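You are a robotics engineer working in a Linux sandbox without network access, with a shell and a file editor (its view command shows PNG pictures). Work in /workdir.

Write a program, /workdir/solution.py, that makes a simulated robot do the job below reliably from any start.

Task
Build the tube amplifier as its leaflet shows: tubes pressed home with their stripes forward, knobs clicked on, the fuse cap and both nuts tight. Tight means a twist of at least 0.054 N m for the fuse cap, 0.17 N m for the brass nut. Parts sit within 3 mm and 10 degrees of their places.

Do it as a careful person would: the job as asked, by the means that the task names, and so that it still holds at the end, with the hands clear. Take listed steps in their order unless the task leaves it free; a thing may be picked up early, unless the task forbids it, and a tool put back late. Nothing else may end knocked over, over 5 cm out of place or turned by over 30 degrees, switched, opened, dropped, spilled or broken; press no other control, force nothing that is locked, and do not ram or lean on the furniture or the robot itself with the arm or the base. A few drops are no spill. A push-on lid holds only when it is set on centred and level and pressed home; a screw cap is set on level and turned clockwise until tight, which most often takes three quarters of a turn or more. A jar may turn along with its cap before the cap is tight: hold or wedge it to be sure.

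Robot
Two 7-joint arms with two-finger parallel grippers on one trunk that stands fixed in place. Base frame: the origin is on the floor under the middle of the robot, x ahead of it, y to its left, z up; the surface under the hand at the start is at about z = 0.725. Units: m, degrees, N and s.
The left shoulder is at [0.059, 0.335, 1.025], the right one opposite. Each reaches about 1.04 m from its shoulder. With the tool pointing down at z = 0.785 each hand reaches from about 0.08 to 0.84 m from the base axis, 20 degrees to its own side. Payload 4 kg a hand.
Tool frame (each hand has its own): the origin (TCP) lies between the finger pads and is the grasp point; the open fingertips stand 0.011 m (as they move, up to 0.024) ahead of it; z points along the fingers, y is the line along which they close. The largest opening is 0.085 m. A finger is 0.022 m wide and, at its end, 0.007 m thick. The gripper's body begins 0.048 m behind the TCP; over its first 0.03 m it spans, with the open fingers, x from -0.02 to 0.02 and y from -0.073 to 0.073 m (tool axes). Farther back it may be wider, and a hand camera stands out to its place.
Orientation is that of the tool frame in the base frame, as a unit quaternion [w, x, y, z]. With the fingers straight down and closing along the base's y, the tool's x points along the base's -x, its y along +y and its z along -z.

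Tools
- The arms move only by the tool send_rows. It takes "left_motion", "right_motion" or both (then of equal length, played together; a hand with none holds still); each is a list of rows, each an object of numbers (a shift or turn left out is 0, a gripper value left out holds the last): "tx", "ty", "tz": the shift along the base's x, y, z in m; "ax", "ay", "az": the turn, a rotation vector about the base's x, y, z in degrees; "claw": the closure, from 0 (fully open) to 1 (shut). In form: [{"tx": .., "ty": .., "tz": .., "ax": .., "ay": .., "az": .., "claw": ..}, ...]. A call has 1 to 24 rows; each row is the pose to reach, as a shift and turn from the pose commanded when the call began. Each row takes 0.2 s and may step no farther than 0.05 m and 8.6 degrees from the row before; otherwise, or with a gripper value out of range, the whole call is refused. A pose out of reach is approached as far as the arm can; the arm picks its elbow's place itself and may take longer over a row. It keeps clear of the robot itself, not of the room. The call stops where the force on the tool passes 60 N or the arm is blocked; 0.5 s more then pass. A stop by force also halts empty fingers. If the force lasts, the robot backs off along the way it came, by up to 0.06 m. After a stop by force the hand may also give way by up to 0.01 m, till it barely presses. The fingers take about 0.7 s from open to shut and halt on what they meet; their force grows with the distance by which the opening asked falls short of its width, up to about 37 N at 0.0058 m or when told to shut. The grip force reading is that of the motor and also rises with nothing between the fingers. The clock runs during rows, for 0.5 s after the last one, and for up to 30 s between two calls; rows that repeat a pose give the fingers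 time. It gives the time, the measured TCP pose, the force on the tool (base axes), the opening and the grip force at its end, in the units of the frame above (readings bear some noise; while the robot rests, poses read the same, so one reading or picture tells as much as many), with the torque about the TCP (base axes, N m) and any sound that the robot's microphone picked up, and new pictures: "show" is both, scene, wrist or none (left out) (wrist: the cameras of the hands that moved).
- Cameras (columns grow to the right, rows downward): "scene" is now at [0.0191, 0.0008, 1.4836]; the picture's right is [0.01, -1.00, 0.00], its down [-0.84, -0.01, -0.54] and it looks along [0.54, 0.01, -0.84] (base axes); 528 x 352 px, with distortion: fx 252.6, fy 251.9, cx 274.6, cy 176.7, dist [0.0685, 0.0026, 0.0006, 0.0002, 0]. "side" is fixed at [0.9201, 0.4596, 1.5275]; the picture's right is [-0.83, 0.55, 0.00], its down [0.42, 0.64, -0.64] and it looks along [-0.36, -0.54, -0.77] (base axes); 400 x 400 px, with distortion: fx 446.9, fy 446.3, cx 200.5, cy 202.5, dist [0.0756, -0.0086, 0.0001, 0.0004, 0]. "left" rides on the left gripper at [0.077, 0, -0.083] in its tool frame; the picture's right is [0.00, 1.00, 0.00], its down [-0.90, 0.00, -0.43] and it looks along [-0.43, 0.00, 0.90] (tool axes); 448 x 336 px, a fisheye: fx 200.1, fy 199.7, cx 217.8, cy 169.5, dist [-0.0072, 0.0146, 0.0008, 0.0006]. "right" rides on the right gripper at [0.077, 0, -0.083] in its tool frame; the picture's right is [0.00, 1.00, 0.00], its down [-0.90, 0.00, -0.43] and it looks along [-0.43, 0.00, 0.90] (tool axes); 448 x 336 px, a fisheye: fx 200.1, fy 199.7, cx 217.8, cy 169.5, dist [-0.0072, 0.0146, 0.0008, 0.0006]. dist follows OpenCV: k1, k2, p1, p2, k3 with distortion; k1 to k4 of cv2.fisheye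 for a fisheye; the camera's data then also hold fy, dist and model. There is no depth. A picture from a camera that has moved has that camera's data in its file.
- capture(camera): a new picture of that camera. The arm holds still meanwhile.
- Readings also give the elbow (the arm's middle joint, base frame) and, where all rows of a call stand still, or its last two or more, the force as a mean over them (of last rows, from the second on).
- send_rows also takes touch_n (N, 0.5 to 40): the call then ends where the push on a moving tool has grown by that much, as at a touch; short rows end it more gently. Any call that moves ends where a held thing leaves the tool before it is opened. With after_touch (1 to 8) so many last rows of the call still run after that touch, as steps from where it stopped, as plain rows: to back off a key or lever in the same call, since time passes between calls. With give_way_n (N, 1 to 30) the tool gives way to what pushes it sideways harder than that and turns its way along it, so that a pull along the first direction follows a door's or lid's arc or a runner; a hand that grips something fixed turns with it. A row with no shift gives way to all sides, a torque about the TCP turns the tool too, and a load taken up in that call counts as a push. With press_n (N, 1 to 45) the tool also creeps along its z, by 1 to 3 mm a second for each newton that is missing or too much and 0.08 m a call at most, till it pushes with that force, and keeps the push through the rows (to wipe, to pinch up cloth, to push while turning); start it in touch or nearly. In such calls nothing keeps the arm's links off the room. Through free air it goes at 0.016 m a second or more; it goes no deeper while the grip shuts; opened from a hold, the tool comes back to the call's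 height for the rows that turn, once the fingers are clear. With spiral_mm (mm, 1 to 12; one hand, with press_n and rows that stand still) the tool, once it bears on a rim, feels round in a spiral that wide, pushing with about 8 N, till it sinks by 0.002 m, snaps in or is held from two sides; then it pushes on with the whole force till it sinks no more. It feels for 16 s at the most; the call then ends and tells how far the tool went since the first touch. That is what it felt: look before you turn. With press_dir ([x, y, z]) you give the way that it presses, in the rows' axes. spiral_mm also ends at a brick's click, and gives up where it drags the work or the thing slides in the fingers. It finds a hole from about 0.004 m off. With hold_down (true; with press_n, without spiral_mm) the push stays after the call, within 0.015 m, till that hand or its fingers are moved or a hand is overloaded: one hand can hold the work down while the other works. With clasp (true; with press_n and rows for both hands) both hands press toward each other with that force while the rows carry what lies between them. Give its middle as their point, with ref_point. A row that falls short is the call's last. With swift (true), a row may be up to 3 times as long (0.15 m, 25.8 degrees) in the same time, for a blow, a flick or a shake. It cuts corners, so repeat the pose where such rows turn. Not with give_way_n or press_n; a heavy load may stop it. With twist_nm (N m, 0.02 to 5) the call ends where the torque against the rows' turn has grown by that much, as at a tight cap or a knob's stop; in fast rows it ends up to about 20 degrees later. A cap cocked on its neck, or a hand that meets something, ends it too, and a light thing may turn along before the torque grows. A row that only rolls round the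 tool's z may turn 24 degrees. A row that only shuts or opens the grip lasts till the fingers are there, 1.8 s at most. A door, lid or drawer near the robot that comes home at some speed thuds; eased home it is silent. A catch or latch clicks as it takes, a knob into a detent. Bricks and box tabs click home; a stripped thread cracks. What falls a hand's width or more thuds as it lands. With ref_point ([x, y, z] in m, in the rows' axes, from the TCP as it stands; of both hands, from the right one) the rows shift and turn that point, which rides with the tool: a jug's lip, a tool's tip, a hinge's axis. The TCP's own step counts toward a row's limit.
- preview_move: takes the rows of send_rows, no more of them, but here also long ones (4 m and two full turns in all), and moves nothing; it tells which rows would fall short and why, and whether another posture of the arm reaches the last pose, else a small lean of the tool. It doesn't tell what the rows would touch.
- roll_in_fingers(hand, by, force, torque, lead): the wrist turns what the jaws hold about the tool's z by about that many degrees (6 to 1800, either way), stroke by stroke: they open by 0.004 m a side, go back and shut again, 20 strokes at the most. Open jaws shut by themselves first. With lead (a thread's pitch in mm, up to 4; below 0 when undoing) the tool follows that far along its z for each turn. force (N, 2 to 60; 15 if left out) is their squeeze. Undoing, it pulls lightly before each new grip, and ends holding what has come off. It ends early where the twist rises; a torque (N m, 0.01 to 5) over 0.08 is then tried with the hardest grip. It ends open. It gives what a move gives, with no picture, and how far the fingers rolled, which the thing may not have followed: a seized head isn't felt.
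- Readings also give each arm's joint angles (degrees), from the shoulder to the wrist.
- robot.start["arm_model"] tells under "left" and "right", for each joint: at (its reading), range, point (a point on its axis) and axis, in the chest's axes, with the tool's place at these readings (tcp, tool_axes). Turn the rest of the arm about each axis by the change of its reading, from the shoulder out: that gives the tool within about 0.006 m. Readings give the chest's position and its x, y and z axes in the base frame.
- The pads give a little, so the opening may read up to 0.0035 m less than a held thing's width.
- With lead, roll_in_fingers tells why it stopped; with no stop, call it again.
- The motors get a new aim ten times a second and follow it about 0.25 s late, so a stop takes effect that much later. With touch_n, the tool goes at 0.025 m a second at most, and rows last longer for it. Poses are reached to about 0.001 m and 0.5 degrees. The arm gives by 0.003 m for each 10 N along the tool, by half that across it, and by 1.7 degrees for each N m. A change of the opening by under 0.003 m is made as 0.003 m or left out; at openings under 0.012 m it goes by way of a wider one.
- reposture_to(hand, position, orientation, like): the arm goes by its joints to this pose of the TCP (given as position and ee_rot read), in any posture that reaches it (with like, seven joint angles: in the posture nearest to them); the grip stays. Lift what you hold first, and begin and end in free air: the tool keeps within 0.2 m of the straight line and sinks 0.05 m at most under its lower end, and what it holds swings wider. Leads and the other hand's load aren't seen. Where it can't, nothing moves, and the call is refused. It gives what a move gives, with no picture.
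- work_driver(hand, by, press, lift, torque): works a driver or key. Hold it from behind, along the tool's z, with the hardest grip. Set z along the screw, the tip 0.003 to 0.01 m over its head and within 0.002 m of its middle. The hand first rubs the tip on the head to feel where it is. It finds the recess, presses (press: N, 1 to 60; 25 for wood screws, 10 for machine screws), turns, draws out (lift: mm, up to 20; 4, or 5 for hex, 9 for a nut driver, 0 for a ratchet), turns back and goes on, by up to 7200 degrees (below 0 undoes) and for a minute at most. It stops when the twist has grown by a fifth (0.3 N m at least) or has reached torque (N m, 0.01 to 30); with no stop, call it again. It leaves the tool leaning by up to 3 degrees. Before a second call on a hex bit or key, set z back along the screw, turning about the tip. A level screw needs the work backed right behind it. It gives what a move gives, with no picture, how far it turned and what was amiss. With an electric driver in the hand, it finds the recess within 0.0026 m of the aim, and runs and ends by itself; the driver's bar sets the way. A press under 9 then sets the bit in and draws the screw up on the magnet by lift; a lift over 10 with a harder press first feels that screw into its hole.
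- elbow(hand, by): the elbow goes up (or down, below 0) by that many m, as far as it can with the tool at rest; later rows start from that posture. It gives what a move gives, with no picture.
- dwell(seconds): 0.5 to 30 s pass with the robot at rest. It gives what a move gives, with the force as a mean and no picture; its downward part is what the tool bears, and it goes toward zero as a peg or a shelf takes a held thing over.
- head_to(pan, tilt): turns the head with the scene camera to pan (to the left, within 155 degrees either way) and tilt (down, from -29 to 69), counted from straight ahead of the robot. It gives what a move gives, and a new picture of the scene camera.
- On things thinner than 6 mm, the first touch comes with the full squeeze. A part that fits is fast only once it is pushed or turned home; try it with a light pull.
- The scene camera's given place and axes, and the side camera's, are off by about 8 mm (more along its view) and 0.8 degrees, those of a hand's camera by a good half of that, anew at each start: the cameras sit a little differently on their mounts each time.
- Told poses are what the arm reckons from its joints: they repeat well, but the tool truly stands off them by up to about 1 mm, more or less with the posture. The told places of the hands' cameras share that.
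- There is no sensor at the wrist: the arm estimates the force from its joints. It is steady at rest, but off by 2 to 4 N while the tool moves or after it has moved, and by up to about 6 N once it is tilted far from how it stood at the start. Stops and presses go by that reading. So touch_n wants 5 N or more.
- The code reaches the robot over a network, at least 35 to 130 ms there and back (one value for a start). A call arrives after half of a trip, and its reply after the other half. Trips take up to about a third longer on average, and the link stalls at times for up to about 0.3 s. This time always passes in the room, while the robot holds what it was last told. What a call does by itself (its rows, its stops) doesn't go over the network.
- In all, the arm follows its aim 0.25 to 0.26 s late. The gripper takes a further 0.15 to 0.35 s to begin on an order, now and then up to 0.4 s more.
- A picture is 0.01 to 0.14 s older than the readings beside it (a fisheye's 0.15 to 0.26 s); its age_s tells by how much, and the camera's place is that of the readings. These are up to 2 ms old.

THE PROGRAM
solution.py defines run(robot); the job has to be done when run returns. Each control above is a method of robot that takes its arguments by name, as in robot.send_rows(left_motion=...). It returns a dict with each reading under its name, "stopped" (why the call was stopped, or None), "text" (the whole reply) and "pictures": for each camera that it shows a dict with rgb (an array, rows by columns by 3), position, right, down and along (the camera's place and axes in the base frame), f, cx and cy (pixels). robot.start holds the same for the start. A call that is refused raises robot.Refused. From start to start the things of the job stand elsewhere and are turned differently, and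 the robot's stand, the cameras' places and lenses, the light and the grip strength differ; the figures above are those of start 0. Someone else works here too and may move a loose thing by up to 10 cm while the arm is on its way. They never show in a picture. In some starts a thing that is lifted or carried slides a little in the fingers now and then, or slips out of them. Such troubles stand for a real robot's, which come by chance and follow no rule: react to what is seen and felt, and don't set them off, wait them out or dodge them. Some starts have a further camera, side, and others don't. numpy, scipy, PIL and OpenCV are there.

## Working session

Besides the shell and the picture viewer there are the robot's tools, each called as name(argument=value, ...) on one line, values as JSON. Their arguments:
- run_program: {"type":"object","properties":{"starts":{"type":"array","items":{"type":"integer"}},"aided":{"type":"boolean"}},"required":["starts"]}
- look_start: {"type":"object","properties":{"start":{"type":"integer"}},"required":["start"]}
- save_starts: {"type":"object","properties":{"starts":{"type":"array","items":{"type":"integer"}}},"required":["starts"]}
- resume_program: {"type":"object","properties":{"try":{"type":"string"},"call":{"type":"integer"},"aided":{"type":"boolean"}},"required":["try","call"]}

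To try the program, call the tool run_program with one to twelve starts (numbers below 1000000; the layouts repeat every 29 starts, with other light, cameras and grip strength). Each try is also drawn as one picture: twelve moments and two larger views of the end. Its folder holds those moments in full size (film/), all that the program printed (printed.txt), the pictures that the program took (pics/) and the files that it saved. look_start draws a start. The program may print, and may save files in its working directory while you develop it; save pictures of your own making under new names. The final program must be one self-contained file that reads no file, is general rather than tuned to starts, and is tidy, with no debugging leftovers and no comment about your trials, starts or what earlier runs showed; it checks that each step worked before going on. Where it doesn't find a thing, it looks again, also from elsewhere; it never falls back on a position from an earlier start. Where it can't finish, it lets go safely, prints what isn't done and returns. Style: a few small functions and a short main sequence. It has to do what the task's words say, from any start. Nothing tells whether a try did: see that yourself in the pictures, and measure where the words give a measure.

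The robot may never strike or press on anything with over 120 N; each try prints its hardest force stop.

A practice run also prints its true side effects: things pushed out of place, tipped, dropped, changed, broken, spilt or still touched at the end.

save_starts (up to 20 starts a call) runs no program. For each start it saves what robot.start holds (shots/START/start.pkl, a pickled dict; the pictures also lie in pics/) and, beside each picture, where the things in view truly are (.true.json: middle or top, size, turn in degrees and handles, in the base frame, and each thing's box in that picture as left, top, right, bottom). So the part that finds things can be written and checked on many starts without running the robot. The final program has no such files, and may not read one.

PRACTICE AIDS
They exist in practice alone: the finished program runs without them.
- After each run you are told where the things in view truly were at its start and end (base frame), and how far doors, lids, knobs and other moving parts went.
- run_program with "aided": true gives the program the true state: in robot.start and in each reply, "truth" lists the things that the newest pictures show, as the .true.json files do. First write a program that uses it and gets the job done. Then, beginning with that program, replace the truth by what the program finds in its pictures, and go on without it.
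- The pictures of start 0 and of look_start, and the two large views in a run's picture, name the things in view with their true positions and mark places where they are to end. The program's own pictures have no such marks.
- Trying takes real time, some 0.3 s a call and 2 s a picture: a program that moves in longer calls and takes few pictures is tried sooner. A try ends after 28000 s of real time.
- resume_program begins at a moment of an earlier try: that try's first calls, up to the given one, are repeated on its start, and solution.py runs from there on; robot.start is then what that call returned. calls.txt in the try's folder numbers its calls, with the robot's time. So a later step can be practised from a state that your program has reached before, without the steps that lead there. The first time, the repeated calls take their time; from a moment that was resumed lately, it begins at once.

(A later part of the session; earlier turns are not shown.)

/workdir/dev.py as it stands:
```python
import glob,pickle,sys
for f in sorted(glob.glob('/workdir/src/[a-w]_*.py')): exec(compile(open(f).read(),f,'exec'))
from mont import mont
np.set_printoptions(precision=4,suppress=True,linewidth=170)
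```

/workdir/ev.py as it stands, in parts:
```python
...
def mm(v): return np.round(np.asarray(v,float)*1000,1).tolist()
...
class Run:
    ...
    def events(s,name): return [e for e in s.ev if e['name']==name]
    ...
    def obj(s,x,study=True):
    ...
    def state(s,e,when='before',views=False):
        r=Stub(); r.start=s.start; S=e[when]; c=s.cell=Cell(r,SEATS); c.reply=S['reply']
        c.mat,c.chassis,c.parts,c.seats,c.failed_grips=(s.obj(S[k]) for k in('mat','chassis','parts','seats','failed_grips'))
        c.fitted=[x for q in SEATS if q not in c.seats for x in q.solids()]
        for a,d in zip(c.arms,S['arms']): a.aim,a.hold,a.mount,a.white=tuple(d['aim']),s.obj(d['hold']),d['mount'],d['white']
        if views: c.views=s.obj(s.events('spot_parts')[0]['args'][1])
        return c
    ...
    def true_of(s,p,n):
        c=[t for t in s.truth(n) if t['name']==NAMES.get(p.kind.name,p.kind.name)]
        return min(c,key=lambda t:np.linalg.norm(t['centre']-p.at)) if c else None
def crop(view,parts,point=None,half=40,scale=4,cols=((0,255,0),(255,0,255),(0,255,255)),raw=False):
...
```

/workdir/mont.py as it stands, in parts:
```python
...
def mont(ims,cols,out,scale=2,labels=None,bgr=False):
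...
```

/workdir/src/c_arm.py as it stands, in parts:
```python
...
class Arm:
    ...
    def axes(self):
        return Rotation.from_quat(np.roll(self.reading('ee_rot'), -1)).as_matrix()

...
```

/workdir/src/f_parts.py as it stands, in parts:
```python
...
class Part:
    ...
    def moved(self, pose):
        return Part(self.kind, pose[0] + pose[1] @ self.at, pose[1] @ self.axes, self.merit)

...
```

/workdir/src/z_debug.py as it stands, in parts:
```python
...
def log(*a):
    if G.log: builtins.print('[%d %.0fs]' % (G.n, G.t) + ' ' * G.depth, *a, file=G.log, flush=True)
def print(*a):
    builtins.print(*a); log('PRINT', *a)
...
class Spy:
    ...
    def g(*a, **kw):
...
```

```bash
cd /workdir && cat > lg.py <<'E'
import sys,re
# lg.py RUN START from to [grep]
r,s,a,b=map(int,sys.argv[1:5]); pat=sys.argv[5] if len(sys.argv)>5 else None
for l in open('/workdir/runs/%03d_start%d/log.txt'%(r,s)):
    m=re.match(r'\[(\d+) ',l)
    if m and not a<=int(m[1])<=b: continue
    if pat and not re.search(pat,l): continue
    if not pat and re.search(r'> (refit|track_chassis|check_hold|refit_hold|pick_plan|meeting_plan|examine)|< (examine|check_hold XX|hover|lower|grasp)',l): continue
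    l=re.sub(r'\s+',' ',l).replace('step=','').replace("'",'').replace(' cpu 0.0','').replace(', ',',')
    l=re.sub(r'claw: ?(\d\.\d\d)\d*',r'claw \1',l); l=re.sub(r' T \[[^\]]*\]','',l) if 'twist' not in l else l
    l=l.replace('the push on the tool','push').replace('the force on the tool','force')
    print(l[:200])
E
python lg.py 23 3 130 160; python lg.py 23 0 0 2000 'fit |PRINT' | head -8
```

```text
[134 295s] . l {touch_n: 6} [494.3,-102.1,832.7] F [-0.6,-0.4,1.1] w 0.0 row 13 (left hand): force changed by as much as was asked; the commanded p 
[135 296s] < feel_top -0.000 cpu 0.2 (-0.3 mm,err [1.2,1.2,-50.3] tilt 3/2 yaw -172/8.0) 
[135 296s] < insert cpu 0.9 err [1.2,1.2,-50.3] tilt 3/2 yaw -172/8.0 
[135 296s] < fit True cpu 5.7 
[135 296s] > fit fuse 
[148 321s] < refit <fuse [723.8,-323.2,750.4] tilt 0 m 0.88> cpu 0.3 err [-0.2,-0.2,-0.6] tilt 0/0 yaw 0/-89.0 
[148 321s] < pick_plan (right <hold fuse top lean 0 at [0.0,0.0,33.0]> ([0.724,-0.323,0.783] z[0.0,0.0,-1.0]) 0.026 False) cpu 1.3 
[148 321s] > grasp right <fuse [723.8,-323.2,750.4] tilt 0 m 0.88> <hold fuse top lean 0 at [0.0,0.0,33.0]> ([0.724,-0.323,0.783] z[0.0,0.0,-1.0]) 0.026 
[153 332s] . r {touch_n: 6} [723.3,-323.5,780.3] F [0.6,0.3,-1.5] w 0.0259 
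[155 334s] > insert right fuse 
[155 334s] > hover right fuse 
[155 334s] ! hover Trouble(the fuse could not be brought over its place) 
[155 334s] ! insert Trouble(the fuse could not be brought over its place) 
[155 334s] PRINT fuse: the fuse could not be brought over its place 
[155 334s] > recover 
[156 336s] > put_down right 
[156 336s] ! put_down Trouble(no place to lay the fuse down) 
[156 336s] ! recover Trouble(no place to lay the fuse down) 
[156 336s] PRINT fuse: no place to lay the fuse down 
[156 336s] > recover 
[157 338s] > put_down right 
[157 338s] ! put_down Trouble(no place to lay the fuse down) 
[157 338s] ! recover Trouble(no place to lay the fuse down) 
[157 338s] PRINT fuse: no place to lay the fuse down 
[157 338s] > recover 
[158 339s] > put_down right 
[158 339s] ! put_down Trouble(no place to lay the fuse down) 
[158 339s] ! recover Trouble(no place to lay the fuse down) 
[158 339s] PRINT fuse: no place to lay the fuse down 
[158 339s] > recover 
[158 339s] > put_down right 
[158 339s] ! put_down Trouble(no place to lay the fuse down) 
[158 339s] ! recover Trouble(no place to lay the fuse down) 
[158 339s] PRINT fuse: no place to lay the fuse down 
[158 339s] > recover 
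[158 339s] > put_down right 
[158 339s] ! put_down Trouble(no place to lay the fuse down) 
[158 339s] ! recover Trouble(no place to lay the fuse down) 
[158 339s] PRINT fuse: no place to lay the fuse down 
[158 339s] > recover 
[158 339s] > put_down right 
[158 339s] ! put_down Trouble(no place to lay the fuse down) 
[158 339s] ! recover Trouble(no place to lay the fuse down) 
[158 339s] PRINT fuse: no place to lay the fuse down 
[158 339s] > recover 
[158 339s] > put_down right 
[158 339s] ! put_down Trouble(no place to lay the fuse down) 
[158 339s] ! recover Trouble(no place to lay the fuse down) 
[158 339s] PRINT fuse: no place to lay the fuse down 
[158 339s] > recover 
[158 339s] > put_down right 
[158 339s] ! put_down Trouble(no place to lay the fuse down) 
[158 339s] ! recover Trouble(no place to lay the fuse down) 
[158 339s] PRINT fuse: no place to lay the fuse down 
[158 339s] > recover 
[158 339s] > put_down right 
[158 339s] ! put_down Trouble(no place to lay the fuse down) 
[158 339s] ! recover Trouble(no place to lay the fuse down) 
[158 339s] PRINT fuse: no place to lay the fuse down 
[158 339s] < fit False cpu 3.5 
[158 339s] > recover 
[158 339s] > put_down right 
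[158 339s] ! put_down Trouble(no place to lay the fuse down) 
[158 339s] ! recover Trouble(no place to lay the fuse down) 
[158 339s] PRINT no place to lay the fuse down 
[158 339s] PRINT Not done: fuse,fuse cap,left small tube,right small tube,left large tube,right large tube,left spacer,right spacer,guard plate,left nut,right nut,left knob,middle knob,right knob 
[84 164s] > fit cover 
[96 211s] > refit <cover [549.4,203.8,753.0] tilt 1 m 0.87> (v88 v91 v96) 
[96 211s] < refit <cover [550.3,203.3,753.8] tilt 3 m 1.07> cpu 1.5 err [0.3,-0.7,-1.2] tilt 3/0 yaw 84/84.0 
[115 248s] < fit True cpu 4.7 
[115 248s] > fit fuse 
[127 272s] > refit <fuse [765.0,-239.5,751.0] tilt 0 m 0.80> (v120 v123 v127) 
[127 272s] < refit <fuse [761.0,-242.9,751.0] tilt 0 m 0.94> cpu 0.5 err [-1.0,0.1,-0.0] tilt 0/0 yaw 0/-90.0 
[135 290s] PRINT fuse: the fuse slipped out of the fingers 
```

```bash
cd /workdir && cat > t2.py <<'E'
from ev import *
import collections
r=Run(23,3)
print({(e['out']['stopped'] or '')[20:] for e in r.events('call')})
# replay aim
for hand in ('right',):
    aim=np.array(r.start[hand+'_position']); prev=0
    for e in r.events('call'):
        o=e['out']; m=np.array(o[hand+'_position']); rows=e['kw'].get(hand+'_motion')
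        if rows:
            aim=aim+[rows[-1][k] for k in('tx','ty','tz')]
            if o['stopped'] or 'press_n' in e['kw']: aim=m
        if e['kw'].get('hand')==hand and e['kind']=='reposture_to': aim=m
        if rows or e['kw'].get('hand')==hand:
            if e['n']>30: print(e['n'],e['kind'][:5],len(rows or []),mm(m-aim),(o['stopped'] or '')[:30],[k for k in e['kw'] if 'motion' not in k])
E
python t2.py | cut -c1-330
```

```text
{'', "eft hand): the force on the tool changed by as much as was asked; the commanded pose now lies on the row's line, as far along as the tool got", "ft hand): the force on the tool changed by as much as was asked; the commanded pose now lies on the row's line, as far along as the tool got", "ight hand): the force on the tool c
31 send_ 3 [-0.1, 0.2, 0.1]  []
34 send_ 9 [0.0, 0.2, -0.1]  []
37 send_ 4 [-0.1, 0.6, 0.6]  []
38 elbow 0 [0.1, -0.1, 0.2]  ['hand', 'by']
39 send_ 3 [-0.0, -0.2, 0.6]  []
40 send_ 1 [-1.1, 0.1, 0.1]  []
43 send_ 20 [0.3, 0.5, 0.2]  []
46 send_ 10 [-0.4, 0.1, -0.1]  []
49 send_ 1 [-0.2, 0.2, -0.1]  []
50 send_ 12 [-0.3, -0.2, -0.2]  []
51 send_ 12 [0.0, 0.0, 0.0] stopped in row 10 (right hand) ['touch_n']
52 send_ 1 [0.8, -0.5, -0.3]  []
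53 send_ 1 [0.8, -0.2, -0.4]  []
54 send_ 10 [0.0, -0.4, 0.2]  []
55 send_ 2 [0.5, 0.3, 0.1]  []
58 elbow 0 [0.3, -0.3, -0.1]  ['hand', 'by']
59 send_ 8 [0.4, -0.7, 0.2]  []
62 send_ 21 [0.2, 0.2, 0.2]  []
63 elbow 0 [0.4, -0.4, 0.0]  ['hand', 'by']
64 send_ 5 [-0.2, 0.1, -0.1]  []
67 elbow 0 [0.8, -0.2, 0.1]  ['hand', 'by']
68 send_ 12 [0.9, -0.0, 0.3]  []
69 elbow 0 [0.6, -0.2, -0.1]  ['hand', 'by']
70 send_ 3 [-0.2, -0.9, -0.8]  []
71 elbow 0 [-0.2, -0.9, -0.2]  ['hand', 'by']
72 send_ 3 [0.5, -0.1, 0.6]  []
75 send_ 9 [0.6, -0.6, -0.8]  []
79 send_ 19 [0.1, -0.1, -0.1]  []
136 send_ 1 [0.5, -0.2, -0.3]  []
138 send_ 10 [1.4, 0.1, -0.2]  []
141 send_ 14 [1.2, 0.3, 2.8]  []
142 send_ 3 [0.4, 0.2, 0.0]  []
145 send_ 21 [0.9, -0.4, -0.3]  []
146 send_ 7 [1.3, -0.4, 0.6]  []
149 send_ 1 [1.1, -0.4, 0.5]  []
150 send_ 14 [0.8, -0.2, 0.0]  []
153 send_ 8 [0.7, -0.0, -0.3]  ['touch_n']
154 send_ 1 [0.8, -0.1, -0.3]  []
155 send_ 4 [0.4, -0.4, 0.2]  []
156 send_ 5 [0.7, -0.3, 0.5]  []
157 send_ 5 [0.5, -0.3, 0.0]  []
158 send_ 5 [0.9, -0.3, 0.5]  []
```

```bash
cd /workdir && python lg.py 23 0 127 215 | cut -c1-250; grep -c . runs/023_start0/log.txt; python lg.py 23 0 215 2000 'pick_plan \(|refit <fuse.*err|claw|touch' | cut -c1-170 | head -24
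```

```text
[127 272s] < refit <fuse [761.0,-242.9,751.0] tilt 0 m 0.94> cpu 0.5 err [-1.0,0.1,-0.0] tilt 0/0 yaw 0/-90.0 
[127 272s] < pick_plan (right <hold fuse top lean 10 at [-2.1,0.0,32.8]> ([0.757,-0.243,0.784] z[0.17,0.0,-0.98]) 0.026 False) cpu 1.9 
[127 272s] > grasp right <fuse [761.0,-242.9,751.0] tilt 0 m 0.94> <hold fuse top lean 10 at [-2.1,0.0,32.8]> ([0.757,-0.243,0.784] z[0.17,0.0,-0.98]) 0.026 
[132 284s] . r {touch_n: 6} [757.7,-242.6,783.6] F [0.6,-0.8,1.9] w 0.0257 
[134 287s] > insert right fuse 
[134 287s] > hover right fuse 
[135 290s] . r {} (foot,[137.2,98.0,97.3]) F [0.1,-1.5,0.9] w 0.0 row 12 (right hand): the held thing left the tool; the commanded pose is now the measured thud 
[135 290s] ! hover Trouble(the fuse slipped out of the fingers) 
[135 290s] ! insert Trouble(the fuse slipped out of the fingers) 
[135 290s] PRINT fuse: the fuse slipped out of the fingers 
[135 290s] > recover 
[135 290s] < recover 
[146 307s] < refit <fuse [700.1,-156.6,745.1] tilt 55 m 0.56> cpu 0.9 err [0.1,-3.6,7.1] tilt 55/90 yaw 136/-115.0 
[146 307s] > spot_parts (v139 v142 v146) (fuse) [0.704,-0.14,0.773] (0.130 0.130) 4 
[146 307s] < spot_parts cpu 3.4 
[157 334s] < refit <fuse [833.0,-190.0,731.1] tilt 86 m 0.89> cpu 0.8 err [133.0,-37.0,-6.9] tilt 86/90 yaw -29/-115.0 
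[157 334s] ! pick_plan Trouble(no way to grip the fuse) 
[157 334s] PRINT fuse: no way to grip the fuse 
[157 334s] > recover 
[158 337s] < recover 
[170 360s] < refit <fuse [833.2,-191.3,730.8] tilt 85 m 0.78> cpu 0.8 err [133.2,-38.3,-7.2] tilt 85/90 yaw -178/-115.0 
[170 360s] ! pick_plan Trouble(no way to grip the fuse) 
[170 360s] PRINT fuse: no way to grip the fuse 
[170 360s] > recover 
[171 364s] < recover 
[182 381s] < refit <fuse [709.2,-158.1,740.0] tilt 89 m 0.63> cpu 0.8 err [9.2,-5.1,2.0] tilt 89/90 yaw 65/-115.0 
[182 381s] < pick_plan (right <hold fuse side lean -90 at [13.0,0.0,23.0]> ([0.698,-0.152,0.763] z[-0.03,-0.03,-1.0]) 0.026 True) cpu 2.5 
[182 381s] > grasp right <fuse [709.2,-158.1,740.0] tilt 89 m 0.63> <hold fuse side lean -90 at [13.0,0.0,23.0]> ([0.698,-0.152,0.763] z[-0.03,-0.03,-1.0]) 0.026 
[188 398s] . r {touch_n: 6} [698.2,-151.8,763.7] F [0.4,-0.7,1.5] w 0.0261 
[191 402s] ! grasp Trouble(the grip on the fuse failed) 
[191 402s] PRINT fuse: the grip on the fuse failed 
[191 402s] > recover 
[192 404s] < recover 
[203 421s] < refit <fuse [706.8,-156.8,740.0] tilt 88 m 0.63> cpu 0.9 err [6.8,-3.8,2.0] tilt 88/90 yaw 65/-115.0 
[203 421s] < pick_plan (right <hold fuse side lean -90 at [13.0,0.0,23.0]> ([0.718,-0.161,0.763] z[0.02,-0.03,-1.0]) 0.026 True) cpu 2.7 
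[203 421s] > grasp right <fuse [706.8,-156.8,740.0] tilt 88 m 0.63> <hold fuse side lean -90 at [13.0,0.0,23.0]> ([0.718,-0.161,0.763] z[0.02,-0.03,-1.0]) 0.026 
[208 431s] . r {touch_n: 6} [718.2,-161.4,763.2] F [-0.7,-1.1,1.8] w 0.0257 
[211 435s] ! grasp Trouble(the grip on the fuse failed) 
[211 435s] PRINT fuse: the grip on the fuse failed 
[211 435s] > recover 
[212 437s] < recover 
[212 437s] > survey 1.000 
329
[271 544s] < refit <fuse [240.1,443.3,739.4] tilt 11 m 0.06> cpu 0.9 err [-458.9,598.3,1.4] tilt 11/90 yaw -69/-115.0 
[284 568s] < refit <fuse [141.8,570.9,730.3] tilt 81 m 0.08> cpu 0.9 err [-557.2,725.9,-7.7] tilt 81/90 yaw -53/-115.0 
[296 596s] < refit <fuse [833.6,-191.6,729.9] tilt 85 m 0.76> cpu 0.9 err [134.6,-36.6,-8.1] tilt 85/90 yaw -178/-115.0 
[348 690s] < refit <fuse [332.0,192.5,741.6] tilt 14 m 0.04> cpu 0.8 err [-367.0,347.5,3.6] tilt 14/90 yaw 24/-115.0 
[359 711s] < refit <fuse [253.3,41.0,728.2] tilt 86 m 0.10> cpu 0.8 err [-445.7,196.0,-9.8] tilt 86/90 yaw 176/-115.0 
[370 732s] < refit <fuse [246.1,66.8,727.8] tilt 90 m 0.05> cpu 1.1 err [-452.9,221.8,-10.2] tilt 90/90 yaw 32/-115.0 
[385 768s] < refit <fuse [244.9,-394.2,730.9] tilt 83 m 0.22> cpu 0.9 err [-454.1,-239.2,-7.1] tilt 83/90 yaw -153/-115.0 
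[397 790s] < refit <fuse [239.4,-412.9,742.5] tilt 27 m 0.14> cpu 0.9 err [-459.6,-257.9,4.5] tilt 27/90 yaw -107/-115.0 
[449 886s] < refit <fuse [331.3,118.3,742.0] tilt 8 m 0.03> cpu 0.9 err [-367.7,273.3,4.0] tilt 8/90 yaw -14/-115.0 
[464 912s] < refit <fuse [245.2,0.6,732.1] tilt 86 m 0.24> cpu 1.0 err [-453.8,155.6,-5.9] tilt 86/90 yaw -35/-115.0 
[477 944s] < refit <fuse [240.6,-488.5,741.8] tilt 13 m 0.40> cpu 1.0 err [-458.4,-333.5,3.8] tilt 13/90 yaw -94/-115.0 
[490 970s] < refit <fuse [148.2,-514.0,741.1] tilt 18 m 0.18> cpu 0.9 err [-550.8,-359.0,3.1] tilt 18/90 yaw 46/-115.0 
[502 996s] < refit <fuse [245.5,-467.2,726.9] tilt 89 m 0.35> cpu 0.9 err [-453.5,-312.2,-11.1] tilt 89/90 yaw -164/-115.0 
[555 1093s] < refit <fuse [589.6,376.6,740.4] tilt 8 m 0.12> cpu 1.1 err [-109.4,531.6,2.4] tilt 8/90 yaw -96/-115.0 
[569 1123s] < refit <fuse [244.1,-494.2,724.5] tilt 89 m 0.44> cpu 1.1 err [-454.9,-339.2,-13.5] tilt 89/90 yaw -179/-115.0 
[580 1147s] < refit <fuse [704.1,-157.4,740.0] tilt 87 m 0.76> cpu 1.3 err [5.1,-2.4,2.0] tilt 87/90 yaw 65/-115.0 
[580 1147s] < pick_plan (right <hold fuse side lean -90 at [13.0,0.0,23.0]> ([0.695,-0.15,0.764] z[-0.09,-0.07,-0.99]) 0.026 True) cpu 2.6 
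[586 1163s] . r {touch_n: 6} [694.8,-150.5,764.5] F [0.5,0.0,2.6] w 0.0265 
[651 1283s] < refit <fuse [244.0,-539.3,725.6] tilt 89 m 0.51> cpu 1.1 err [-458.0,-391.3,-12.4] tilt 89/90 yaw 6/65.0 
[663 1309s] < refit <fuse [244.5,-572.9,725.2] tilt 90 m 0.51> cpu 1.2 err [-457.5,-424.9,-12.8] tilt 90/90 yaw 155/65.0 
[674 1333s] < refit <fuse [707.0,-152.7,752.1] tilt 21 m 0.66> cpu 0.9 err [5.0,-4.7,14.1] tilt 21/90 yaw 85/65.0 
[674 1333s] < pick_plan (right <hold fuse top lean -10 at [2.1,0.0,32.8]> ([0.699,-0.152,0.784] z[0.19,-0.03,-0.98]) 0.026 False) cpu 1.4 
[680 1346s] . r {touch_n: 6} [698.6,-152.8,784.1] F [0.6,-1.8,0.0] w 0.0257 
[733 1432s] < refit <fuse [244.0,113.4,725.9] tilt 88 m 0.28> cpu 1.0 err [-458.0,261.4,-12.1] tilt 88/90 yaw -179/65.0 
```

```bash
cd /workdir && cat > t2.py <<'E'
from ev import *
ims=[];labels=[]
r=Run(23,0)
for e in r.events('refit'):
    if e['n0'] in (146,157,182,203,580,674):
        c=r.state(e); p=r.obj(e['result']); t=r.true_of(p,e['n0'])
        for v in r.obj(e['args'][2],study=False): ims.append(crop(v,[p],point=t['centre'] if e['n0']!=157 else p.at,half=29,scale=4,raw=True)); labels.append(str(e['n0']))
mont(ims,6,'v/a.png',1,labels)
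E
python t2.py
```

```text
(no output)
```

View /workdir/v/a.png

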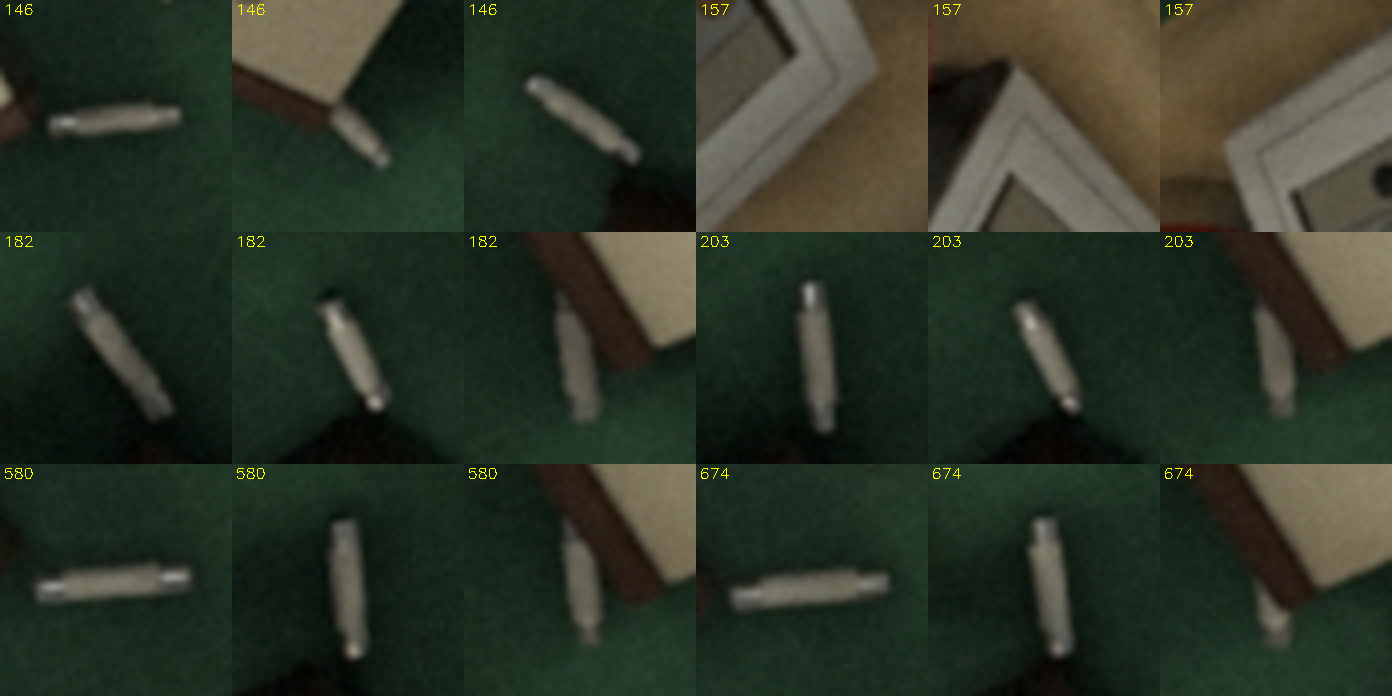

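```bash
cd /workdir && python lg.py 23 13 0 2000 '> fit |PRINT' | cut -c1-80 | head -12; python lg.py 23 13 0 2000 'feel_top|hover' | grep '<' | cut -c1-150
```

```text
[89 170s] > fit cover 
[119 250s] > fit fuse 
[149 302s] > fit fuse cap 
[235 442s] > fit left small tube 
[293 539s] > fit right small tube 
[367 662s] > fit left large tube 
[421 754s] > fit right large tube 
[477 848s] > fit left spacer 
[509 916s] > fit right spacer 
[539 969s] PRINT right spacer: the right spacer is not home 
[572 1043s] PRINT right spacer: the grip on the spacer failed 
[591 1086s] PRINT right spacer: the grip on the spacer failed 
[112 237s] < hover cpu 0.6 
[119 250s] < feel_top -0.000 cpu 0.1 (-0.3 mm,err [-1.1,-0.0,-50.2] tilt 0/1 yaw -90/90.0) 
[142 290s] < hover cpu 0.7 
[149 302s] < feel_top -0.000 cpu 0.1 (-0.2 mm,err [-0.1,-1.3,-37.4] tilt 0/0 yaw -90/-165.0) 
[171 340s] < hover cpu 0.8 
[178 351s] < feel_top 0.003 cpu 0.1 (3.0 mm,err [0.7,-0.1,-32.4] tilt 0/1 yaw -90/-171.0) 
[235 442s] < feel_top -0.000 cpu 0.1 (-0.2 mm,err [0.7,-0.1,-32.4] tilt 0/1 yaw -90/-171.0) 
[288 533s] < hover cpu 1.0 
[362 655s] < hover cpu 1.2 
[415 745s] < hover cpu 1.0 
[471 839s] < hover cpu 1.2 
[502 898s] < hover cpu 0.8 
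[509 916s] < feel_top 0.000 cpu 0.4 (0.2 mm,err [0.6,-1.0,-66.5] tilt 0/0 yaw -90/16.0) 
[532 957s] < hover cpu 0.7 
[539 969s] < feel_top 0.003 cpu 0.3 (3.2 mm,err [-0.5,0.3,-65.7] tilt 0/0 yaw -90/124.0) 
```

```bash
cd /workdir && for s in 18 5 25; do python lg.py 23 $s 0 2000 '< feel_top|PRINT [lr]|< screw|slipped|left the tool' | cut -c1-150; echo; done
```

```text
[125 281s] < feel_top -0.000 cpu 0.2 (-0.1 mm,err [0.4,-1.2,-49.8] tilt 0/1 yaw -90/-90.0) 
[155 342s] < feel_top -0.001 cpu 0.2 (-0.6 mm,err [0.4,-0.3,-37.4] tilt 0/3 yaw -90/31.0) 
[185 393s] < feel_top 0.005 cpu 0.1 (5.4 mm,err [0.2,0.6,-34.3] tilt 0/1 yaw -90/164.0) 
[241 483s] < screw True cpu 0.4 
[246 494s] < feel_top -0.001 cpu 0.1 (-0.6 mm,err [0.2,0.6,-34.3] tilt 0/1 yaw -90/164.0) 
[268 545s] . r {} (foot,[-170.1,37.7,13.7]) F [-0.6,-1.1,-1.0] w 0.0 row 4 (right hand): the held thing left the tool; the commanded pose is now the m
[268 545s] ! grasp Trouble(the small tube slipped out of the fingers) 
[268 545s] PRINT left small tube: the small tube slipped out of the fingers 
[305 619s] PRINT left small tube: the grip on the small tube failed 
[318 641s] PRINT left small tube: no way to grip the small tube 
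[463 890s] PRINT right small tube: no way to grip the small tube 
[679 1286s] < feel_top 0.004 cpu 0.3 (4.1 mm,err [0.3,-0.0,-68.3] tilt 0/1 yaw -90/111.0) 
[679 1286s] PRINT left spacer: the left spacer is not home 
[710 1342s] < feel_top 0.001 cpu 0.4 (0.7 mm,err [0.8,-2.2,-66.3] tilt 0/1 yaw -90/101.0) 
[740 1405s] < feel_top -0.000 cpu 0.4 (-0.0 mm,err [0.2,0.9,-66.7] tilt 0/1 yaw -90/-133.0) 

[120 259s] < feel_top 0.000 cpu 0.1 (0.3 mm,err [-1.4,0.1,-49.2] tilt 0/2 yaw -90/-89.0) 
[150 313s] < feel_top -0.000 cpu 0.2 (-0.3 mm,err [0.6,0.3,-37.0] tilt 0/1 yaw -90/-75.0) 
[181 374s] < feel_top 0.002 cpu 0.1 (2.4 mm,err [0.8,-1.3,-30.0] tilt 0/0 yaw -90/51.0) 
[209 419s] < screw True cpu 0.3 
[214 430s] < feel_top 0.001 cpu 0.1 (1.0 mm,err [0.8,-1.3,-30.0] tilt 0/0 yaw -90/51.0) 
[515 976s] < feel_top 0.000 cpu 0.4 (0.1 mm,err [1.8,-1.9,-67.5] tilt 0/0 yaw -90/164.0) 
[537 1029s] . r {touch_n: 6} (foot,[-164.6,-176.5,-32.4]) F [0.1,-1.2,-2.3] w 0.0 row 4 (right hand): the held thing left the tool; the commanded pose
[537 1029s] ! put_down Trouble(the spacer slipped out of the fingers) 
[537 1029s] PRINT right spacer: the spacer slipped out of the fingers 
[580 1132s] < feel_top -0.000 cpu 0.3 (-0.2 mm,err [-0.6,-1.6,-65.2] tilt 0/179 yaw -90/83.0) 

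[120 261s] < feel_top -0.001 cpu 0.1 (-0.9 mm,err [0.9,-0.7,-50.5] tilt 3/3 yaw -28/-27.0) 
[152 325s] < feel_top -0.001 cpu 0.2 (-1.1 mm,err [-0.0,0.8,-37.2] tilt 3/3 yaw -27/47.0) 
[182 382s] < feel_top 0.002 cpu 0.1 (1.8 mm,err [0.3,2.1,-33.1] tilt 3/2 yaw -27/-9.0) 
[210 431s] < screw True cpu 0.3 
[215 442s] < feel_top 0.000 cpu 0.1 (0.1 mm,err [0.3,2.1,-33.1] tilt 3/2 yaw -27/-9.0) 
[235 482s] . l {} (foot,[-13.3,273.0,6.5]) F [-0.5,0.0,0.6] w 0.0 row 1 (left hand): the held thing left the tool; the commanded pose is now the measu
[235 482s] PRINT left small tube: the small tube slipped out of the fingers 
[608 1186s] < feel_top -0.001 cpu 0.3 (-1.3 mm,err [-1.0,0.5,-68.4] tilt 3/3 yaw -27/-84.0) 
[639 1258s] < feel_top -0.001 cpu 0.5 (-0.6 mm,err [0.4,0.3,-66.1] tilt 3/3 yaw -27/-147.0) 
```

```bash
cd /workdir && python lg.py 23 13 532 575 | cut -c1-190; python lg.py 23 18 170 200 | cut -c1-190
```

```text
[532 957s] > lower right right spacer 
[533 960s] . r {touch_n: 6} (foot,[117.7,-0.7,-0.1]) F [0.9,-0.5,1.5] w 0.0161 row 15 (right hand): force changed by as much as was asked; the commanded 
[535 963s] > feel_top right spacer 
[538 968s] . r {touch_n: 6} [559.1,-115.6,832.0] F [0.7,-0.9,-1.7] w 0.0081 row 12 (right hand): force changed by as much as was asked; the commanded 
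[539 969s] < feel_top 0.003 cpu 0.3 (3.2 mm,err [-0.5,0.3,-65.7] tilt 0/0 yaw -90/124.0) 
[539 969s] ! insert Trouble(the right spacer is not home) 
[539 969s] PRINT right spacer: the right spacer is not home 
[539 969s] > recover 
[540 971s] < recover 
[552 988s] < refit <spacer [558.6,-116.3,787.1] tilt 1 m 0.55> cpu 0.8 err [0.6,-1.3,-0.9] tilt 1/0 yaw -95/124.0 
[552 988s] > spot_parts (v544 v547 v552) (spacer) [0.558,-0.116,0.787] (0.130 0.130) 4 
[552 988s] < spot_parts cpu 3.3 
[563 1009s] < refit <spacer [630.8,-108.8,772.6] tilt 90 m 0.61> cpu 1.2 err [72.8,6.2,-15.4] tilt 90/0 yaw 180/124.0 
[563 1009s] < pick_plan (right <hold spacer top lean -50 at [5.4,0.0,25.9]> ([0.637,-0.13,0.788] z[-0.29,0.64,-0.71]) 0.036 True) cpu 16.9 
[563 1009s] > grasp right <spacer [630.8,-108.8,772.6] tilt 90 m 0.61> <hold spacer top lean -50 at [5.4,0.0,25.9]> ([0.637,-0.13,0.788] z[-0.29,0.64,-0.71]) 0.036 
[569 1039s] . r {touch_n: 6} [636.8,-129.3,788.5] F [0.7,1.6,-0.6] w 0.0357 
[572 1043s] ! grasp Trouble(the grip on the spacer failed) 
[572 1043s] PRINT right spacer: the grip on the spacer failed 
[572 1043s] > recover 
[573 1044s] < recover 
[171 369s] . r {touch_n: 6} [673.7,-318.1,763.8] F [0.6,0.5,0.7] w 0.0402 
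[173 372s] > insert right fuse cap 
[173 372s] > hover right fuse cap 
[177 380s] < track_chassis True cpu 0.2 chassis err [-1.8,-0.6,-0.7] yaw -89.9/-90.0 tilt 0.4/0 
[177 380s] < refit_hold <hold fuse cap top lean 0 at [-0.5,0.0,20.1]> cpu 0.1 err [0.2,0.6,-3.3] tilt 1/1 yaw -75/164.0 
[177 380s] < check_hold cpu 0.1 <hold fuse cap top lean 0 at [0.3,0.0,20.0]> err [0.0,-0.2,-3.2] tilt 1/1 yaw -75/164.0 
[178 382s] > lower right fuse cap 
[179 384s] . r {touch_n: 6} (foot,[75.5,54.6,19.2]) F [-2.8,-0.4,4.8] w 0.0195 
[181 386s] > feel_top fuse cap 
[184 392s] . r {touch_n: 6} [661.3,-223.9,836.3] F [-1.1,1.0,2.0] w 0.0 row 12 (right hand): force changed by as much as was asked; the commanded 
[185 393s] < feel_top 0.005 cpu 0.1 (5.4 mm,err [0.2,0.6,-34.3] tilt 0/1 yaw -90/164.0) 
[185 393s] < insert cpu 0.8 err [0.2,0.6,-34.3] tilt 0/1 yaw -90/164.0 
[185 393s] > tighten fuse cap 
[185 393s] > screw fuse cap 
[188 400s] . r {touch_n: 6} [660.6,-223.0,818.4] F [-1.1,-0.5,-0.8] w 0.0289 
[190 402s] . r {twist_nm: 0.14} [661.3,-221.7,818.1] F [0.3,0.7,-0.4] T [0.12,-0.05,-0.11] w 0.0195 row 4 (right hand): the torque grew by the amount asked; the commanded pose is now the mea
[194 409s] . r {twist_nm: 0.14} [662.9,-222.2,819.3] F [3.2,0.7,-1.6] T [-0.1,-0.25,0.08] w 0.0195 
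[198 414s] . r {twist_nm: 0.14} [662.2,-222.3,818.9] F [0.4,0.4,0.3] T [-0.01,0.17,0.03] w 0.0195 row 5 (right hand): the torque grew by the amount asked; the commanded pose is now the mea 
```

```bash
cd /workdir && cat > holdstat.py <<'E'
from ev import *
import sys
run=int(sys.argv[1])
for st in sys.argv[2:]:
    r=Run(run,int(st)); print('start',st)
    for e in r.events('check_hold'):
        c=r.state(e); a=r.obj(e['args'][0]); h=a.hold
        f=[x for x in r.events('refit_hold') if x['n']==e['n']]
        t=r.true_of(h.moved((a.at,a.axes)),e['n'])
        if t is None: print('   none',h.kind.name); continue
        true=a.axes.T@(t['centre']-a.at); s='%4d %-10s lean%4.0f true-assumed %s tilt %.0f/%s'%(e['n'],h.kind.name,h.lean,mm(true-h.at),h.moved((a.at,a.axes)).tilt,t['tilt'])
        if f: g=r.obj(f[-1]['result']); s+=' | seen-assumed %s dlean %.0f'%(mm(g.at-h.at),g.lean-h.lean)
        print(s)
E
python holdstat.py 23 13 18 5 25
```

```text
start 13
 111 cover      lean   0 true-assumed [-0.9, -0.4, -1.2] tilt 0/1 | seen-assumed [-2.3, 0.0, 1.8] dlean -0
 141 fuse       lean   0 true-assumed [-0.6, 0.1, 0.1] tilt 0/0 | seen-assumed [12.8, 0.0, 7.8] dlean 30
 170 fuse cap   lean   0 true-assumed [-0.5, -0.2, -1.6] tilt 0/1 | seen-assumed [-2.0, 0.0, 2.1] dlean -1
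 287 small tube lean   0 true-assumed [-0.2, 0.5, -0.4] tilt 0/1 | seen-assumed [0.9, 0.0, -1.5] dlean 7
 361 small tube lean  -0 true-assumed [-0.0, -0.1, 0.1] tilt 0/1 | seen-assumed [-4.0, 0.0, 6.4] dlean -4
 414 large tube lean   0 true-assumed [0.0, -0.8, -0.3] tilt 0/0 | seen-assumed [-1.4, 0.0, 3.8] dlean 1
 470 large tube lean  -0 true-assumed [0.7, 0.1, -0.1] tilt 0/1 | seen-assumed [-4.9, 0.0, 5.8] dlean -5
 501 spacer     lean   0 true-assumed [0.2, -0.3, 0.1] tilt 0/0 | seen-assumed [2.9, 0.0, -1.3] dlean -1
 531 spacer     lean   0 true-assumed [0.7, 0.4, -0.8] tilt 0/0 | seen-assumed [1.5, 0.0, -1.3] dlean -1
start 18
 115 cover      lean   0 true-assumed [1.1, -0.0, -0.9] tilt 0/1 | seen-assumed [-1.2, 0.0, 3.2] dlean -1
 145 fuse       lean  10 true-assumed [0.8, -0.1, 0.1] tilt 0/3 | seen-assumed [12.6, 0.0, 1.0] dlean 15
 177 fuse cap   lean   0 true-assumed [-0.2, 0.0, -3.2] tilt 1/1 | seen-assumed [-0.9, 0.0, 0.1] dlean 0
 443 small tube lean   9 true-assumed [0.9, -0.0, -0.3] tilt 0/3 | seen-assumed [-1.3, 0.0, 0.1] dlean -1
 521 small tube lean  -0 true-assumed [0.7, -0.1, -0.4] tilt 1/1 | seen-assumed [-4.8, 0.0, 5.1] dlean -2
 579 large tube lean  12 true-assumed [0.7, 0.9, -1.0] tilt 0/1 | seen-assumed [-6.1, 0.0, 5.9] dlean -4
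 635 large tube lean  22 true-assumed [0.7, 0.7, -1.1] tilt 0/2 | seen-assumed [0.7, 0.0, 0.1] dlean 1
 668 spacer     lean   0 true-assumed [0.5, 0.0, -1.0] tilt 1/1 | seen-assumed [-0.6, 0.0, -0.2] dlean -1
 701 spacer     lean   0 true-assumed [-1.4, 0.1, -0.3] tilt 0/1 | seen-assumed [1.8, 0.0, -3.5] dlean 0
 731 spacer     lean  10 true-assumed [0.6, 0.2, -0.6] tilt 0/1 | seen-assumed [0.7, 0.0, 0.6] dlean -2
start 5
 112 cover      lean   0 true-assumed [-0.2, -0.4, -0.1] tilt 0/2 | seen-assumed [-2.1, 0.0, 3.2] dlean -3
 142 fuse       lean   0 true-assumed [-0.3, -0.0, 0.2] tilt 0/1 | seen-assumed [13.2, 0.0, 6.9] dlean 30
 172 fuse cap   lean   0 true-assumed [-1.7, 0.0, 0.4] tilt 0/0 | seen-assumed [-3.0, 0.0, 1.6] dlean 1
 290 small tube lean   0 true-assumed [0.2, -0.3, -0.4] tilt 0/1 | seen-assumed [-5.5, 0.0, 5.0] dlean -3
 368 small tube lean  -3 true-assumed [0.1, 0.8, 0.8] tilt 0/1 | seen-assumed [0.0, 0.0, 2.0] dlean 5
 421 large tube lean   1 true-assumed [-1.0, -1.0, 0.9] tilt 0/0 | seen-assumed [-3.8, 0.0, 4.7] dlean -2
 473 large tube lean   2 true-assumed [-0.7, -0.5, 0.4] tilt 0/1 | seen-assumed [-0.0, 0.0, 0.4] dlean -0
 505 spacer     lean   0 true-assumed [0.8, -0.1, -1.4] tilt 0/0 | seen-assumed [1.2, 0.0, -2.1] dlean 0
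 567 spacer     lean   0 true-assumed [1.5, -0.7, 1.1] tilt 0/179 | seen-assumed [1.1, 0.0, 2.4] dlean -2
start 25
 112 cover      lean   0 true-assumed [-0.4, 0.1, -1.7] tilt 3/3 | seen-assumed [-3.2, 0.0, 0.6] dlean -2
 143 fuse       lean  10 true-assumed [0.2, 0.2, -0.2] tilt 3/3 | seen-assumed [10.1, 0.0, 5.4] dlean 16
 174 fuse cap   lean   0 true-assumed [0.1, 0.7, -1.4] tilt 3/2 | seen-assumed [-1.5, 0.0, -0.3] dlean 1
 315 small tube lean  -3 true-assumed [0.4, 0.5, 0.2] tilt 2/2 | seen-assumed [-4.5, 0.0, 5.1] dlean -4
 448 small tube lean  -3 true-assumed [0.2, 0.7, -0.4] tilt 3/2 | seen-assumed [0.8, 0.0, 0.0] dlean -0
 505 large tube lean  11 true-assumed [-0.3, -0.1, 0.8] tilt 3/4 | seen-assumed [-5.8, 0.0, 5.7] dlean -3
 571 large tube lean  10 true-assumed [-1.0, 0.3, 0.6] tilt 3/4 | seen-assumed [2.0, 0.0, 2.1] dlean 8
 600 spacer     lean   0 true-assumed [0.1, 0.2, -0.0] tilt 3/3 | seen-assumed [2.1, 0.0, -3.8] dlean 0
 631 spacer     lean   0 true-assumed [0.6, -0.8, 0.1] tilt 3/3 | seen-assumed [3.7, 0.0, -1.9] dlean -0
```

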